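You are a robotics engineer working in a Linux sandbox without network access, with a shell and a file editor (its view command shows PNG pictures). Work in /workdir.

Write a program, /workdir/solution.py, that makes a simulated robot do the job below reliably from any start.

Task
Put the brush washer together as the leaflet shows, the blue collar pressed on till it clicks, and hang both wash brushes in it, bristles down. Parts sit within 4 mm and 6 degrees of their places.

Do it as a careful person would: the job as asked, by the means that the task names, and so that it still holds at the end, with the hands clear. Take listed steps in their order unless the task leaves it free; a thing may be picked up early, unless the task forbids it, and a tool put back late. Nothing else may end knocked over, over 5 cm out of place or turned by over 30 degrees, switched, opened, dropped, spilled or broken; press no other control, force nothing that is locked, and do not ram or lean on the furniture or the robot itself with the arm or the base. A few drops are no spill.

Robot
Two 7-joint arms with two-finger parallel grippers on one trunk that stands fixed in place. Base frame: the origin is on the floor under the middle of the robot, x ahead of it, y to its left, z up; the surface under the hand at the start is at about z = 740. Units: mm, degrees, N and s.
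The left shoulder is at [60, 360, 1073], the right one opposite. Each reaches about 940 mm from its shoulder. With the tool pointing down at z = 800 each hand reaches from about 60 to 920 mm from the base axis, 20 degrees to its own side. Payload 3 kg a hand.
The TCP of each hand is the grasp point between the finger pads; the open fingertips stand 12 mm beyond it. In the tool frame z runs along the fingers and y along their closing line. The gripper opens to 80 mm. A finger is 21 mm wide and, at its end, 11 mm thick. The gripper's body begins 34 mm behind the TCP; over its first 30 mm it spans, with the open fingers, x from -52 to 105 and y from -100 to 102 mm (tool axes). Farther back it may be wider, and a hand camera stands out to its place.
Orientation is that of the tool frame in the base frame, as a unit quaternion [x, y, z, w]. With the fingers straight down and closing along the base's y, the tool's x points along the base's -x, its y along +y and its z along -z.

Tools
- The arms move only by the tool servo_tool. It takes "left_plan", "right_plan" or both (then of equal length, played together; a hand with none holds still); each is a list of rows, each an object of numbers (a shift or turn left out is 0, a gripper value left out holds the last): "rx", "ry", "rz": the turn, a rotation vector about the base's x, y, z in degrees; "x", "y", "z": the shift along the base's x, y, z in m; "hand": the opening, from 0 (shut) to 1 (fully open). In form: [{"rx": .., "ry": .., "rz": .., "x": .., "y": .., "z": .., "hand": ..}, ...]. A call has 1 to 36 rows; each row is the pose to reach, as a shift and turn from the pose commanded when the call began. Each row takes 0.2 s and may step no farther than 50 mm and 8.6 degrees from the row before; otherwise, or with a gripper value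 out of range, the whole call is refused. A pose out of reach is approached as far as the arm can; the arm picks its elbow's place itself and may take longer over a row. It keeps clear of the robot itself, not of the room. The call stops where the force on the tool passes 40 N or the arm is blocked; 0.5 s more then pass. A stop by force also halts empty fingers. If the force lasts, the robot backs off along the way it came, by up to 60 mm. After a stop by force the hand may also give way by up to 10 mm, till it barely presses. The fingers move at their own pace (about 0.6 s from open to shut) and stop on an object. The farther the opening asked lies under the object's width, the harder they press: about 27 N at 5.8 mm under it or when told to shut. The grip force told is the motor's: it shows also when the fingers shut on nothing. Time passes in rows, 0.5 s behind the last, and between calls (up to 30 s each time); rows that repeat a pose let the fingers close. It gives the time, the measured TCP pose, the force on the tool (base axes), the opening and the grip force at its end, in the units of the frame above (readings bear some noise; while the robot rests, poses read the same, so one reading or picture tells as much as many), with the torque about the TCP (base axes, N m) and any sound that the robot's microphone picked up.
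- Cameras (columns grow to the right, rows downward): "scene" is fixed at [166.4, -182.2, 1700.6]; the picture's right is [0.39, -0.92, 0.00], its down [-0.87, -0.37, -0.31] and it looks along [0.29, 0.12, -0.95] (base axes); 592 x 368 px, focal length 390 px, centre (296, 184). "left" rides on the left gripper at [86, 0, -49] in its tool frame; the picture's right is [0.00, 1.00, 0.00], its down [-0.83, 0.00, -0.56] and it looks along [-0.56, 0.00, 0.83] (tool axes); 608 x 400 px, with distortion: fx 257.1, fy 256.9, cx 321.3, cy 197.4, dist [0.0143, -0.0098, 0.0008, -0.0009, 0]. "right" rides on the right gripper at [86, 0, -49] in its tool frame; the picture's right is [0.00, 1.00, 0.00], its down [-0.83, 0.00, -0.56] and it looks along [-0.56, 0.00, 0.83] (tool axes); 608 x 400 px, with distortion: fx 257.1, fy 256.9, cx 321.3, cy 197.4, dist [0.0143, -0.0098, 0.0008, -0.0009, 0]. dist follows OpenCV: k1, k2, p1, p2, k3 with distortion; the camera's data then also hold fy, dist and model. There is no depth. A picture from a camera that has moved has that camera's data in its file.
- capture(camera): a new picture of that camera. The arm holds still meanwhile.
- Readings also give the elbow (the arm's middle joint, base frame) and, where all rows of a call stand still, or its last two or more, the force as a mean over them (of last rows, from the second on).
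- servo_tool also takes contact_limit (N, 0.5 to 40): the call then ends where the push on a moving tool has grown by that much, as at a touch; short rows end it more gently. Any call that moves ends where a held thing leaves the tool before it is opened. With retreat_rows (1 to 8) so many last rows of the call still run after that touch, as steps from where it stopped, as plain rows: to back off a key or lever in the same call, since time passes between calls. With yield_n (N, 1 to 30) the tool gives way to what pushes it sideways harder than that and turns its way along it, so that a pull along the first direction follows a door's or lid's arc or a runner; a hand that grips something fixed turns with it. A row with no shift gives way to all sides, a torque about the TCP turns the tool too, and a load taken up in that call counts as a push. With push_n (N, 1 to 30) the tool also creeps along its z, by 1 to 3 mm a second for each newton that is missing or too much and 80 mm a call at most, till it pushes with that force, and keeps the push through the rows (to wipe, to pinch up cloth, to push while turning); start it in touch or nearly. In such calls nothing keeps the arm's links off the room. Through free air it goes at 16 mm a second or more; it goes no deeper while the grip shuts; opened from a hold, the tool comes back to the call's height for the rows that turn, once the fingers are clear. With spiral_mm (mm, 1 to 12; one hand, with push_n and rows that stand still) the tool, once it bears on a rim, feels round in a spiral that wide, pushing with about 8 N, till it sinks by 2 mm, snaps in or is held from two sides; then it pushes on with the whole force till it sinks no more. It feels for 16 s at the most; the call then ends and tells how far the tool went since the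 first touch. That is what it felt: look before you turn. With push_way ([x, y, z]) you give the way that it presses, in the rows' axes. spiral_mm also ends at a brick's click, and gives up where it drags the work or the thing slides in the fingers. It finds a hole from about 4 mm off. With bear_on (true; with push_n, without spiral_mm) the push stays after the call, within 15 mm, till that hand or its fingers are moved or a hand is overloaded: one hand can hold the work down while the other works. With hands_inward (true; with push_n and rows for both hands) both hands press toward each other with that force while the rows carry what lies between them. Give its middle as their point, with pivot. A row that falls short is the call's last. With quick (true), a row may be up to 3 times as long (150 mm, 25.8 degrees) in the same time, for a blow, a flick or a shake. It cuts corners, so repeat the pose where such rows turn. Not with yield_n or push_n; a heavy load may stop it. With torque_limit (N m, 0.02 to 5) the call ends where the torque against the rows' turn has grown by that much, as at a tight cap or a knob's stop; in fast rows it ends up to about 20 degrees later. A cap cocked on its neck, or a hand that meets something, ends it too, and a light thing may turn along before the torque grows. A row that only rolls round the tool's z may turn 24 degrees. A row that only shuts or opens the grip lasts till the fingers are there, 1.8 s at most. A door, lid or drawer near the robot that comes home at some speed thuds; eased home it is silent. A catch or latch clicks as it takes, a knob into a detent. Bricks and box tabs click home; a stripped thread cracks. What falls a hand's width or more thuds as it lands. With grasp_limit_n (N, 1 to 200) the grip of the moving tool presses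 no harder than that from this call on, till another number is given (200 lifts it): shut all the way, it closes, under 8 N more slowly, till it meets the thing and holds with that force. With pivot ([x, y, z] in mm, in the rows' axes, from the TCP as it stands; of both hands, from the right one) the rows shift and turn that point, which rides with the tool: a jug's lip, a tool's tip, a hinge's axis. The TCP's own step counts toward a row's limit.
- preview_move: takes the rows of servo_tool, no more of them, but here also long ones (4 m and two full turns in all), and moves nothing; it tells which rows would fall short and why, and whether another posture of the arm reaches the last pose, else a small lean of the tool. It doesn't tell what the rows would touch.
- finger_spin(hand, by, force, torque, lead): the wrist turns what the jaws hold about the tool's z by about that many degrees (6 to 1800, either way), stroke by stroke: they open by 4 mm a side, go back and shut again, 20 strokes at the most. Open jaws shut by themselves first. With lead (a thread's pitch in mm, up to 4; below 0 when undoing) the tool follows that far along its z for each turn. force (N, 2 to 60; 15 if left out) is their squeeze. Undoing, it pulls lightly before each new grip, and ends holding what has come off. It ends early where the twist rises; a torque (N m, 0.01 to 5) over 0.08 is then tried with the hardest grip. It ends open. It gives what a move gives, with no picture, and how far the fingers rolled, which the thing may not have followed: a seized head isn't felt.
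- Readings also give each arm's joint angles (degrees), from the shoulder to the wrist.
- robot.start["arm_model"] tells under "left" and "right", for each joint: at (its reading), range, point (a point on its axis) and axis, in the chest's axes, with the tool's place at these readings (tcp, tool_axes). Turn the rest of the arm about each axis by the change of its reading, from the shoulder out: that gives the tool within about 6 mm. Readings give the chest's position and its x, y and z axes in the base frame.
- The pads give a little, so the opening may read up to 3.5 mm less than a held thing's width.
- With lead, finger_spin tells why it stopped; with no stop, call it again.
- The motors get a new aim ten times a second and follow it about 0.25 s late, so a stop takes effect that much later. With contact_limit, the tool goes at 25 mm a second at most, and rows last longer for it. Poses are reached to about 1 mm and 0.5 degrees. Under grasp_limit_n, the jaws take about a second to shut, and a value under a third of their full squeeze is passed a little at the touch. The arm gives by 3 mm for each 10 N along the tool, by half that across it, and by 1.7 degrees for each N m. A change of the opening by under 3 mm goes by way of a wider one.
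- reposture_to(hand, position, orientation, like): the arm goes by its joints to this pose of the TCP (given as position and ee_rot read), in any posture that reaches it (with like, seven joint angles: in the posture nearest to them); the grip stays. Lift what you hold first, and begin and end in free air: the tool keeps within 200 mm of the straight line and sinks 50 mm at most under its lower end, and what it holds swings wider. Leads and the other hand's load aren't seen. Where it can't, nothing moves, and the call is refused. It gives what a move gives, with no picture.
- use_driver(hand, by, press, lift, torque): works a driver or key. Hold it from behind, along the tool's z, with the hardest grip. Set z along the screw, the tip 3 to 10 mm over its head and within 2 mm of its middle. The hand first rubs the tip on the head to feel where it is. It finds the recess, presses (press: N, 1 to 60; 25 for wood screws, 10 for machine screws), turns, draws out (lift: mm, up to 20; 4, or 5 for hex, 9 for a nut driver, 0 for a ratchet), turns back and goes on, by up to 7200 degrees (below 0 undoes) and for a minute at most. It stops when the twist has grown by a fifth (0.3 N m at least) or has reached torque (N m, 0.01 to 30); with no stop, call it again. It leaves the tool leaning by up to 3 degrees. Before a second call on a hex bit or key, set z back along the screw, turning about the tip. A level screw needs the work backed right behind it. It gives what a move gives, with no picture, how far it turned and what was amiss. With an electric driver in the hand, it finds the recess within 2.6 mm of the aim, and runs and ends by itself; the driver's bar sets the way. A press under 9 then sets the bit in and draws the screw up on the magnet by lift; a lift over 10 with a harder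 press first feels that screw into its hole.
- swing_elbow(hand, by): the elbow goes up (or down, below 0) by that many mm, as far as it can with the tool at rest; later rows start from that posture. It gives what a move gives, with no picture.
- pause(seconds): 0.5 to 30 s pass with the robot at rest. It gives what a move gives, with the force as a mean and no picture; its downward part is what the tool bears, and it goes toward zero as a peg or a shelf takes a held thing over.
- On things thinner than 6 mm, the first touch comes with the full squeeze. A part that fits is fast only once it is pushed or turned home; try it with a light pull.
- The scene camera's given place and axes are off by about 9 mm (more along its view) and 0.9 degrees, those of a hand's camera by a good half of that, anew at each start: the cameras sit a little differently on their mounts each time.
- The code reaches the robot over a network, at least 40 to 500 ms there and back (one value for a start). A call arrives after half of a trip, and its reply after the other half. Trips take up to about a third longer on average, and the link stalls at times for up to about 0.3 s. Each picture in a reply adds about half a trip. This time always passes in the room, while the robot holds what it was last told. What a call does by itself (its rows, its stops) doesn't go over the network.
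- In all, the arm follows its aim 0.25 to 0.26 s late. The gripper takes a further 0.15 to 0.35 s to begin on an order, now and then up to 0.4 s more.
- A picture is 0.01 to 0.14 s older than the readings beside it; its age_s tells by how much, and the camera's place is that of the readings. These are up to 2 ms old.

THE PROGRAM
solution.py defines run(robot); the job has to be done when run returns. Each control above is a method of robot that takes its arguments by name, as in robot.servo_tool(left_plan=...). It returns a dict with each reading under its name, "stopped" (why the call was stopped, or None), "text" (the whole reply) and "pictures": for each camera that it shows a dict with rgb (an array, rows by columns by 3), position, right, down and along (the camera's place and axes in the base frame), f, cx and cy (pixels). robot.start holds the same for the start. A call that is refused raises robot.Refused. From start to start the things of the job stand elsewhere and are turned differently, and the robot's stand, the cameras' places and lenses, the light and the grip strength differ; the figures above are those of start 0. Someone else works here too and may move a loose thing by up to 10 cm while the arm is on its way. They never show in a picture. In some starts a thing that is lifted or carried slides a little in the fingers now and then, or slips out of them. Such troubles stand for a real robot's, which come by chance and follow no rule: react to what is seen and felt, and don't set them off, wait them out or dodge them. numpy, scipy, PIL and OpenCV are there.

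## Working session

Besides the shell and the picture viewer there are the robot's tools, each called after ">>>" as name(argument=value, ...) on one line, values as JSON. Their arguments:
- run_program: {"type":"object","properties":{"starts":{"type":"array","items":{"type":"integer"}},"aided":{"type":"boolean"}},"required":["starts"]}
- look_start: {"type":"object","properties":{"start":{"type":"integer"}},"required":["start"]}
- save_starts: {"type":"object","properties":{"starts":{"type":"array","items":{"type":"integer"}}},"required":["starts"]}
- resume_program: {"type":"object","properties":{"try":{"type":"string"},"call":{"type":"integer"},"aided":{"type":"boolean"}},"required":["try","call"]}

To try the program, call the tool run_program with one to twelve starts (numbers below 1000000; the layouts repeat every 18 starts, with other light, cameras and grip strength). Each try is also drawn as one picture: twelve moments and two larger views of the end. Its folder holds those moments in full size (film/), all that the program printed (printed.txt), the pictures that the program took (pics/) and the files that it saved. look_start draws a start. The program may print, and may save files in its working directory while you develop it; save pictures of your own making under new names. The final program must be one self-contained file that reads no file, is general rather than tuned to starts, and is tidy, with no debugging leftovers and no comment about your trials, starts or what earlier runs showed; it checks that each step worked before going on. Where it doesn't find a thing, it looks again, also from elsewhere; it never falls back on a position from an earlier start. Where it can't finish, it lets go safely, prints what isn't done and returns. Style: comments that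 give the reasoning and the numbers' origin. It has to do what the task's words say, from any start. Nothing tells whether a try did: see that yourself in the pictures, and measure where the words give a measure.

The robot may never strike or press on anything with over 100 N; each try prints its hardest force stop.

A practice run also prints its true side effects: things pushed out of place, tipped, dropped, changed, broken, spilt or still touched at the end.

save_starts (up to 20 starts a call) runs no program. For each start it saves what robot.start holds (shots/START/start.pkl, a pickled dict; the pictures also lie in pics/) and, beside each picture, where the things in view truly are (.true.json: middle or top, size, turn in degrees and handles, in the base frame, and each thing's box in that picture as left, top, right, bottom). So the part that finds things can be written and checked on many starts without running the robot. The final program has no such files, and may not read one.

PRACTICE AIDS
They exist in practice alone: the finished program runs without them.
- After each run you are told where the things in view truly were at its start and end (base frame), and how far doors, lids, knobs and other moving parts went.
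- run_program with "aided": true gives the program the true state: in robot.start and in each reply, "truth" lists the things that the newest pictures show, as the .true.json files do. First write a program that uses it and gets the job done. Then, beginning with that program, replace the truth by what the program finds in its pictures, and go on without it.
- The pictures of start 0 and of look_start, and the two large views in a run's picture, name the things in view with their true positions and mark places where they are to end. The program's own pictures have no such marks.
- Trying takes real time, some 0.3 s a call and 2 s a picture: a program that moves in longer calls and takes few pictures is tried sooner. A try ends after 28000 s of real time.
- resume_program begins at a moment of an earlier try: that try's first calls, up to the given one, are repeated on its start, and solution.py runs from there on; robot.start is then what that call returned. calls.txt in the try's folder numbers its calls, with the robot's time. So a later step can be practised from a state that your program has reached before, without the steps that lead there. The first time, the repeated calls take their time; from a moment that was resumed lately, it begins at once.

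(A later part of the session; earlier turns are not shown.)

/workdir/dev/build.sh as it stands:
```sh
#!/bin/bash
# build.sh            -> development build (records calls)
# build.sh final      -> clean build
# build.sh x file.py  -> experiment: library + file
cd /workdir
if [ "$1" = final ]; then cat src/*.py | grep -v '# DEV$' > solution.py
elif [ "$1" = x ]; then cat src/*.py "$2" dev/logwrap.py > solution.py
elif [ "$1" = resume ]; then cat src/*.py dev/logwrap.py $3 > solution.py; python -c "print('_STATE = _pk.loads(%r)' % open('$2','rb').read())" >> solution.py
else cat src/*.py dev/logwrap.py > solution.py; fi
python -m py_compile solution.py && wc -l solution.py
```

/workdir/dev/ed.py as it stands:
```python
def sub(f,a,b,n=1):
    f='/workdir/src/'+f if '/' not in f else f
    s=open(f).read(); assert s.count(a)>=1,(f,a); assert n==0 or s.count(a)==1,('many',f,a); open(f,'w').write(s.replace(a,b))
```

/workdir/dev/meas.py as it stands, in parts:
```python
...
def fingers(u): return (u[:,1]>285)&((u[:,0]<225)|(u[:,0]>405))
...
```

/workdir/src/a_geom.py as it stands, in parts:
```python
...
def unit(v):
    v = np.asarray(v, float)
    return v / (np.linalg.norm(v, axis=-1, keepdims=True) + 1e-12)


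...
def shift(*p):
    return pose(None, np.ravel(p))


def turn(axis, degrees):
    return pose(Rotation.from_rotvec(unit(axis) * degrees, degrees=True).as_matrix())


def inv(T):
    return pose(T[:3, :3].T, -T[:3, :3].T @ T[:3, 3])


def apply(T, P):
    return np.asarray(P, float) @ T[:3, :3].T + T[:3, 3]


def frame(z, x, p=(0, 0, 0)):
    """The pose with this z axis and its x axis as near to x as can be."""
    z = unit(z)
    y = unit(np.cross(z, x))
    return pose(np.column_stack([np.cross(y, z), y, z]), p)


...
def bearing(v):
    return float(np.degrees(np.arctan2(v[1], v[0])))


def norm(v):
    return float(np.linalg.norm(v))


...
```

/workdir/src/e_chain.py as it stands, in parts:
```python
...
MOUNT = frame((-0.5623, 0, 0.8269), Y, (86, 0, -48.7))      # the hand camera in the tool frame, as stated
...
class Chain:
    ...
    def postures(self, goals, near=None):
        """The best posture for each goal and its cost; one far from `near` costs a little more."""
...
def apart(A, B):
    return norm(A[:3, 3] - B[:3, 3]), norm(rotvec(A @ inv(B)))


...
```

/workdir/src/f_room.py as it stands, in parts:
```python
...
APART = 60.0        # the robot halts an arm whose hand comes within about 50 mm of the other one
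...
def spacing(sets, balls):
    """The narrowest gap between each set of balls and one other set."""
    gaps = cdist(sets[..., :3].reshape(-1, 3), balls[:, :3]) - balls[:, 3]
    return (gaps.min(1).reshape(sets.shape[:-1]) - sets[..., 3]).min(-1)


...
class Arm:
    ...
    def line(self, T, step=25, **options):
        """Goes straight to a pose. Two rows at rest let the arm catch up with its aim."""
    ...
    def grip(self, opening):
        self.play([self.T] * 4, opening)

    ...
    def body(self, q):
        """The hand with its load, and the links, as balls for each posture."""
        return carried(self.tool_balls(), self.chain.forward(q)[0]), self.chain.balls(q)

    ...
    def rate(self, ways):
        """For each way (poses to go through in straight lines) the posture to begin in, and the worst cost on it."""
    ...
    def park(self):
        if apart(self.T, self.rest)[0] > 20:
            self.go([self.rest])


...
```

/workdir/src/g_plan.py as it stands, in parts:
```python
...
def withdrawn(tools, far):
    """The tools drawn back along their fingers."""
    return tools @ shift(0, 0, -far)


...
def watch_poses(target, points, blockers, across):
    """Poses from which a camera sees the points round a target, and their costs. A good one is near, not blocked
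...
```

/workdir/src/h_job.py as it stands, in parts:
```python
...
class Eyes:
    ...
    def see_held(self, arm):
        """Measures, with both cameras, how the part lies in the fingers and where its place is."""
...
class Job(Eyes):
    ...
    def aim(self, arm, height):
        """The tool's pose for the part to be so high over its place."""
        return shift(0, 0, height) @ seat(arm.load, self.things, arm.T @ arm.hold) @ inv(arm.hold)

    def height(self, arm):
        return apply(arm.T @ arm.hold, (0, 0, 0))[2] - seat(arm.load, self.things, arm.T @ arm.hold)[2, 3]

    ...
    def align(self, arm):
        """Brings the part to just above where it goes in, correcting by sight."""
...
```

```bash
cd /workdir/dev; grep -l "spot washer" ../runs/*/printed.txt; cat > e7.py <<'E'
from ed import sub
# hand model
sub('e_chain','''            balls += [(x, side * (gap / 2 + out), z, thick) for x in (-wide, 0, wide)]
''','''            balls += [(x, side * (gap / 2 + out), z, thick) for x in (-wide, 0, wide)]
        balls += [(x, side * (gap / 2 + out), 11, 1) for x in (-9.5, 9.5) for out in (1, 10)]      # the tip's corners
''')
sub('e_chain','''     # the box at its back
''','''     # the box at its back
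    balls += [(abs(y) / 5 - 44, y, z, 11) for y in (-78, -56, -34, 34, 56, 78) for z in (-45, -64)]     # and its flanks
''')
# anchored hold
sub('g_plan','''def seat(name, things, like):''','''def squared(hold):
    """A part's pose in the tool frame as the pads force it: its axis midway between them, its sides flat on them."""
    T = frame(hold[:3, 2] * (1, 0, 1), Y, hold[:3, 3] * (1, 0, 1))
    return T @ turn(Z, 90 * round(bearing((inv(T) @ hold)[:3, 0]) / 90))


def seat(name, things, like):''')
sub('h_job','''arm.T @ arm.hold, (4, 0.7, 4, 1.5, 8, 1.5), arm.T)''','''arm.T @ squared(arm.hold), (4, 0.5, 4, 0.5, 8, 0.5), arm.T)''')
sub('h_job','''        hold = inv(arm.T) @ thing.T
        # Closing centres the part between the pads.
        arm.load, arm.hold, arm.width = name, shift(0, -apply(hold, (0, 0, grip.tool[2, 3]))[1], 0) @ hold, grip.width
''','''        arm.load, arm.hold, arm.width = name, squared(inv(arm.T) @ thing.T), grip.width
''')
# watcher
sub('h_job','''        own_sight = unit((mouth - (arm.T @ MOUNT)[:3, 3]) * (1, 1, 0))
        poses, costs = watch_poses(mouth, points, blockers, own_sight)
''','''        poses, costs = watch_poses(mouth, points, blockers, np.cross(arm.T[:3, 1], Z))
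''')
sub('h_job',''' - mouth, 'own', own_sight, arm.other.q)''',''' - mouth, 'jaw', arm.T[:3, 1], arm.other.q)''')
sub('g_plan','''    by any of the balls, and looks across the working hand's own line of sight."""''','''    by any of the balls, and looks square to `across`, the way in which the part may slide in the fingers."""''')
# insert
sub('h_job','''        for attempt in range(3):
            self.align(arm)''','''        for attempt in range(4):
            self.align(arm)''')
sub('h_job','spiral_mm=3)','spiral_mm=2.5 + attempt)')
sub('h_job','''            self.see_held(arm)
            if name == 'collar':        # pressed right down it has latched, even if the click was missed
                self.room.latched |= self.height(arm) < 1
                if self.room.latched:
                    return
            elif self.height(arm) < short + 3.5:
                return
''','''            if press:       # pressing may have pushed it up between the pads
                self.see_held(arm)
            if norm((self.aim(arm, 0) @ arm.hold - arm.T @ arm.hold)[:2, 3]) < 4:       # else it went down beside the hole
                if name == 'collar':        # pressed right down it has latched, even if the click was missed
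                    self.room.latched |= self.height(arm) < 1
                if self.room.latched if name == 'collar' else self.height(arm) < short + 3.5:
                    return
''')
# touch at the very end of the approach
sub('h_job','''            if max(apart(arm.T, tool)) > 1.5 and arm.line(tool, contact_limit=6):
                raise''','''            # A fingertip that grazes the bench in the last 3 mm is near enough.
            if max(apart(arm.T, tool)) > 1.5 and arm.line(tool, contact_limit=6) and max(apart(arm.T, tool)) > 3:
                raise''')
# other arm at rest
sub('g_plan','''        cost = arm.rate(np.stack([withdrawn(tools, 70), tools, shift(0, 0, 60) @ tools], 1))[1] + [k[0] for k in kinds]
''','''        q, cost = arm.rate(np.stack([withdrawn(tools, 70), tools, shift(0, 0, 60) @ tools], 1))
        cost += np.array([kind[0] for kind in kinds]) + sum(who is arm for who, _ in shunned)
        resting = np.hstack(arm.other.body(arm.other.chain.postures([arm.other.rest], arm.other.q)[0]))[0]
        cost[spacing(np.hstack(arm.body(q)), resting) < APART] = np.inf
''')
sub('g_plan','for T in shunned), lie, grip)','for _, T in shunned), lie, grip)')
sub('h_job','''        self.failed_grips.append(tool)
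        arm.other.park()''','''        self.failed_grips.append((arm, tool))
        arm.other.park()''')
sub('h_job','''            self.failed_grips.append(tool)
            self.let_go''','''            self.failed_grips.append((arm, tool))
            self.let_go''')
sub('h_job','''        self.doubted.discard(name)
        self.fitted.append(name)

''','''        self.doubted.discard(name)
        self.fitted.append(name)
        self.failed_grips.clear()

''')
E
python e7.py; cat ed.py; cat t4.py; cd ..; dev/build.sh; nproc
```

```text
../runs/014_start8/printed.txt
def sub(f,a,b,n=1):
    f='/workdir/src/'+f if '/' not in f else f
    s=open(f).read(); assert s.count(a)>=1,(f,a); assert n==0 or s.count(a)==1,('many',f,a); open(f,'w').write(s.replace(a,b))
# planner dry run on the truth of all layouts
from off import *
from fake import Fake
def truth_of(s):
    T={}
    for f in glob.glob(f'/workdir/shots/{s}/**/*.true.json',recursive=True):
        for t in json.load(open(f))['things']: T[t['name']]=t
    return T
import builtins,os,off
off._DBG=bool(os.environ.get('N'))
_p=builtins.print
def print(*a,**k):
    if not str(a[0]).startswith('   '): _p(*a,**k)
import off; off.print=print
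for s in map(int,sys.argv[1:]):
    r=Fake(s); job=Job(r); T=truth_of(s); th=job.things; out='start %d:'%s; t0=time.time()
    b=T[NAMES['board']]; B=shift(*b['centre'][:2],751)@turn(Z,(b['yaw']+45)%90-45); th['board']=lying('board',B)
    l=T.get(NAMES['leaflet']); th['leaflet']=lying('leaflet',shift(*l['centre'][:2],740)@turn(Z,(l['yaw']+45)%90-45)@shift(-96,0,0) if l else B@shift(232,0,-10.7))
    p=T[NAMES['pot']]; th['pot']=lying('pot',shift(*p['centre'][:2],751)@turn(Z,p['yaw'])@shift(-11.5,0,0))
    for n,z in(('sieve',42.5),('collar',12.6)):
        k=T.get(NAMES[n],dict(centre=apply(B,(0,300,z)))); th[n]=lying(n,shift(*k['centre'][:2],max(k['centre'][2]-z,740)))
    k=T.get(NAMES['hanger'],dict(centre=apply(B,(100,-300,2)),yaw=0)); th['hanger']=lying('hanger',shift(k['centre'])@turn(Z,k['yaw'])@shift(40.3,0,-12.8))
    th['post']=lying('post',B@shift(110,5,13)@turn(Z,90)@turn(Y,90)@shift(0,0,-65.5))
    for n,y in(('yellow',-131),('green',-196)): th[n]=lying(n,B@shift(45.5,y,14.3)@turn(Z,180)@turn(Y,90))
    for a in job.arms: a.park()
    for n in ORDER:
      if os.environ.get('N') and n not in os.environ['N']:
        if ORDER.index(n)<ORDER.index(os.environ['N'].split(',')[0]): th[n].T=seats(n,th)[0]
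        continue
      for rep in range(2):
        H=HANDLING[n]
        try:
            st='plan'; places=seats(n,th); d,f=H.depth,H.fall; plan=plan_pick(job.room,job.arms,th[n],places,d,f); sh=plan is None or (plan[0]>11 and not rep)
            if sh:
                out+=' SHIFT(%s)'%(plan and round(plan[0])); places=free_spots(job.room,th[n]); d,f=10,5; plan=plan_pick(job.room,job.arms,th[n],places,d,f)
                if plan is None: raise Setback('no grip')
            c,arm,th[n].T,grip=plan
            arm.other.park(); tool=th[n].T@grip.tool; st='approach'; g0=job.room.clearance(carried(hand_balls(opening_for(grip.width)),[tool]),skip=[n])[0]
            far=np.array(stand_offs(job.room,n,tool,grip.width)); arm.go([[withdrawn(tool, d), tool, shift(0, 0, 60) @ tool] for d in far], far/25, 10, opening_for(grip.width))
            arm.line(tool); arm.grip(grip.width); arm.load,arm.hold,arm.width=n,inv(grip.tool),grip.width; arm.line(shift(0,0,60)@tool); st='carry'
            ways,tight=landings(job.room,n,arm.hold,grip.width,places,d,f); i=arm.go(ways,tight,margin=8); st='watch'
            if not sh and not job.post_watcher(arm,places[i]): out+=' NOWATCH'
            arm.line(ways[i,1]); out+=' %s %s %.1f z%d/%d g%.0f/%.0f |'%(n[:3],arm.hand[0],c,grip.tool[2,3],angle(grip.tool[:3,2],-Z),g0,4/tight[i])
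            th[n].T=places[i]; arm.load=None; arm.grip(min(80,grip.width+12)); arm.line(withdrawn(arm.T,50))
            if not sh: break
        except Setback as e:
            out+=' FAILED %s %s %s |'%(n,st,e); th[n].T=seats(n,th)[0]
            for a in job.arms: a.load=None
            break
    _p(out,'%.0fs'%(time.time()-t0),flush=True)
1856 solution.py
2Traceback (most recent call last):
  File "/workdir/dev/e7.py", line 3, in <module>
    sub('e_chain','''            balls += [(x, side * (gap / 2 + out), z, thick) for x in (-wide, 0, wide)]
    ~~~^^^^^^^^^^^^^^^^^^^^^^^^^^^^^^^^^^^^^^^^^^^^^^^^^^^^^^^^^^^^^^^^^^^^^^^^^^^^^^^^^^^^^^^^^^^^^^^^^^^^
    ''','''            balls += [(x, side * (gap / 2 + out), z, thick) for x in (-wide, 0, wide)]
    ^^^^^^^^^^^^^^^^^^^^^^^^^^^^^^^^^^^^^^^^^^^^^^^^^^^^^^^^^^^^^^^^^^^^^^^^^^^^^^^^^^^^^^^^^^^^^
            balls += [(x, side * (gap / 2 + out), 11, 1) for x in (-9.5, 9.5) for out in (1, 10)]      # the tip's corners
            ^^^^^^^^^^^^^^^^^^^^^^^^^^^^^^^^^^^^^^^^^^^^^^^^^^^^^^^^^^^^^^^^^^^^^^^^^^^^^^^^^^^^^^^^^^^^^^^^^^^^^^^^^^^^^^
    ''')
    ^^^^
  File "/workdir/dev/ed.py", line 3, in sub
    s=open(f).read(); assert s.count(a)>=1,(f,a); assert n==0 or s.count(a)==1,('many',f,a); open(f,'w').write(s.replace(a,b))
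      ~~~~^^^
FileNotFoundError: [Errno 2] No such file or directory: '/workdir/src/e_chain'
```

```bash
cd /workdir/dev; export OMP_NUM_THREADS=1; sed -i "s|f='/workdir/src/'+f if|f='/workdir/src/'+f.removesuffix('.py')+'.py' if|" ed.py; python e7.py && cd .. && dev/build.sh && cd dev && (timeout 560 python t4.py 13 14 0 3 5 > a.log 2>&1 & timeout 560 python t4.py 17 1 2 4 7 > b.log 2>&1; wait; cat a.log b.log)
```

```text
1866 solution.py
start 13: sie l 2.4 z76/20 g55/15 | col l 2.2 z24/0 g9/5 | pos l 4.7 z86/57 g5/17 | han r 2.4 z25/0 g13/10 | SHIFT(11) yel l 11.2 z38/74 g8/7 | yel l 7.2 z121/74 g4/7 | gre r 5.4 z121/57 g4/7 | 101s
start 14: sie l 1.3 z76/0 g60/16 | col l 2.3 z25/0 g12/5 | pos r 5.2 z86/57 g5/17 | han r 2.2 z25/0 g6/10 | SHIFT(None) yel r 13.3 z38/84 g6/7 | yel l 7.3 z121/57 g4/7 | gre l 5.0 z121/57 g4/7 | 110s
start 0: sie r 2.0 z77/0 g55/16 | col l 2.6 z24/0 g12/5 | pos l 5.5 z120/57 g5/27 | han r 2.0 z25/0 g13/10 | yel l 5.1 z121/57 g4/7 | gre l 7.5 z121/65 g3/8 | 82s
start 3: sie l 1.5 z76/0 g60/16 | col l 2.7 z24/0 g9/5 | pos l 5.5 z120/57 g5/43 | han r 4.3 z25/0 g13/10 | yel r 5.4 z121/57 g4/7 | gre r 5.5 z121/57 g4/7 | 84s
start 5: sie l 2.2 z77/20 g54/15 | col l 2.1 z25/0 g10/5 | pos r 5.2 z86/57 g5/17 | han r 5.6 z27/15 g13/10 | yel l 6.7 z126/50 g2/11 | gre l 4.7 z121/57 g4/7 | 85s
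start 17: sie l 2.0 z77/0 g55/16 | col l 2.1 z25/0 g12/5 | pos l 5.2 z86/61 g3/15 | han r 2.3 z25/0 g13/10 | yel l 9.0 z177/57 g3/53 | gre l 5.1 z121/57 g4/7 | 83s
start 1: sie l 1.5 z76/0 g60/16 | col l 2.7 z24/0 g10/5 | pos r 7.5 z120/61 g3/27 | han l 2.1 z25/0 g13/10 | yel r 5.6 z121/57 g4/7 | gre r 5.8 z121/57 g4/7 | 68s
start 2: sie l 1.5 z77/0 g60/16 | col l 2.1 z25/0 g10/5 | pos r 4.8 z86/57 g5/17 | han r 1.8 z25/0 g19/10 | SHIFT(None) yel r 12.1 z38/84 g6/7 | yel l 6.2 z121/57 g4/7 | gre l 6.2 z121/65 g3/8 | 107s
start 4: sie l 2.1 z77/0 g60/16 | col l 2.1 z24/0 g12/5 | pos l 5.3 z86/61 g3/5 | han r 2.8 z25/0 g13/10 | SHIFT(12) yel l 11.5 z82/104 g13/5 | yel l 6.4 z121/65 g3/7 | gre l 6.3 z121/65 g3/8 | 99s
start 7: sie l 2.0 z76/0 g57/16 | col l 2.0 z24/0 g12/5 | pos l 5.3 z86/61 g3/5 | han r 5.2 z27/15 g7/10 | SHIFT(None) yel l 11.1 z82/104 g8/5 | yel l 5.8 z121/57 g4/7 | gre r 5.4 z121/57 g4/7 | 119s
```

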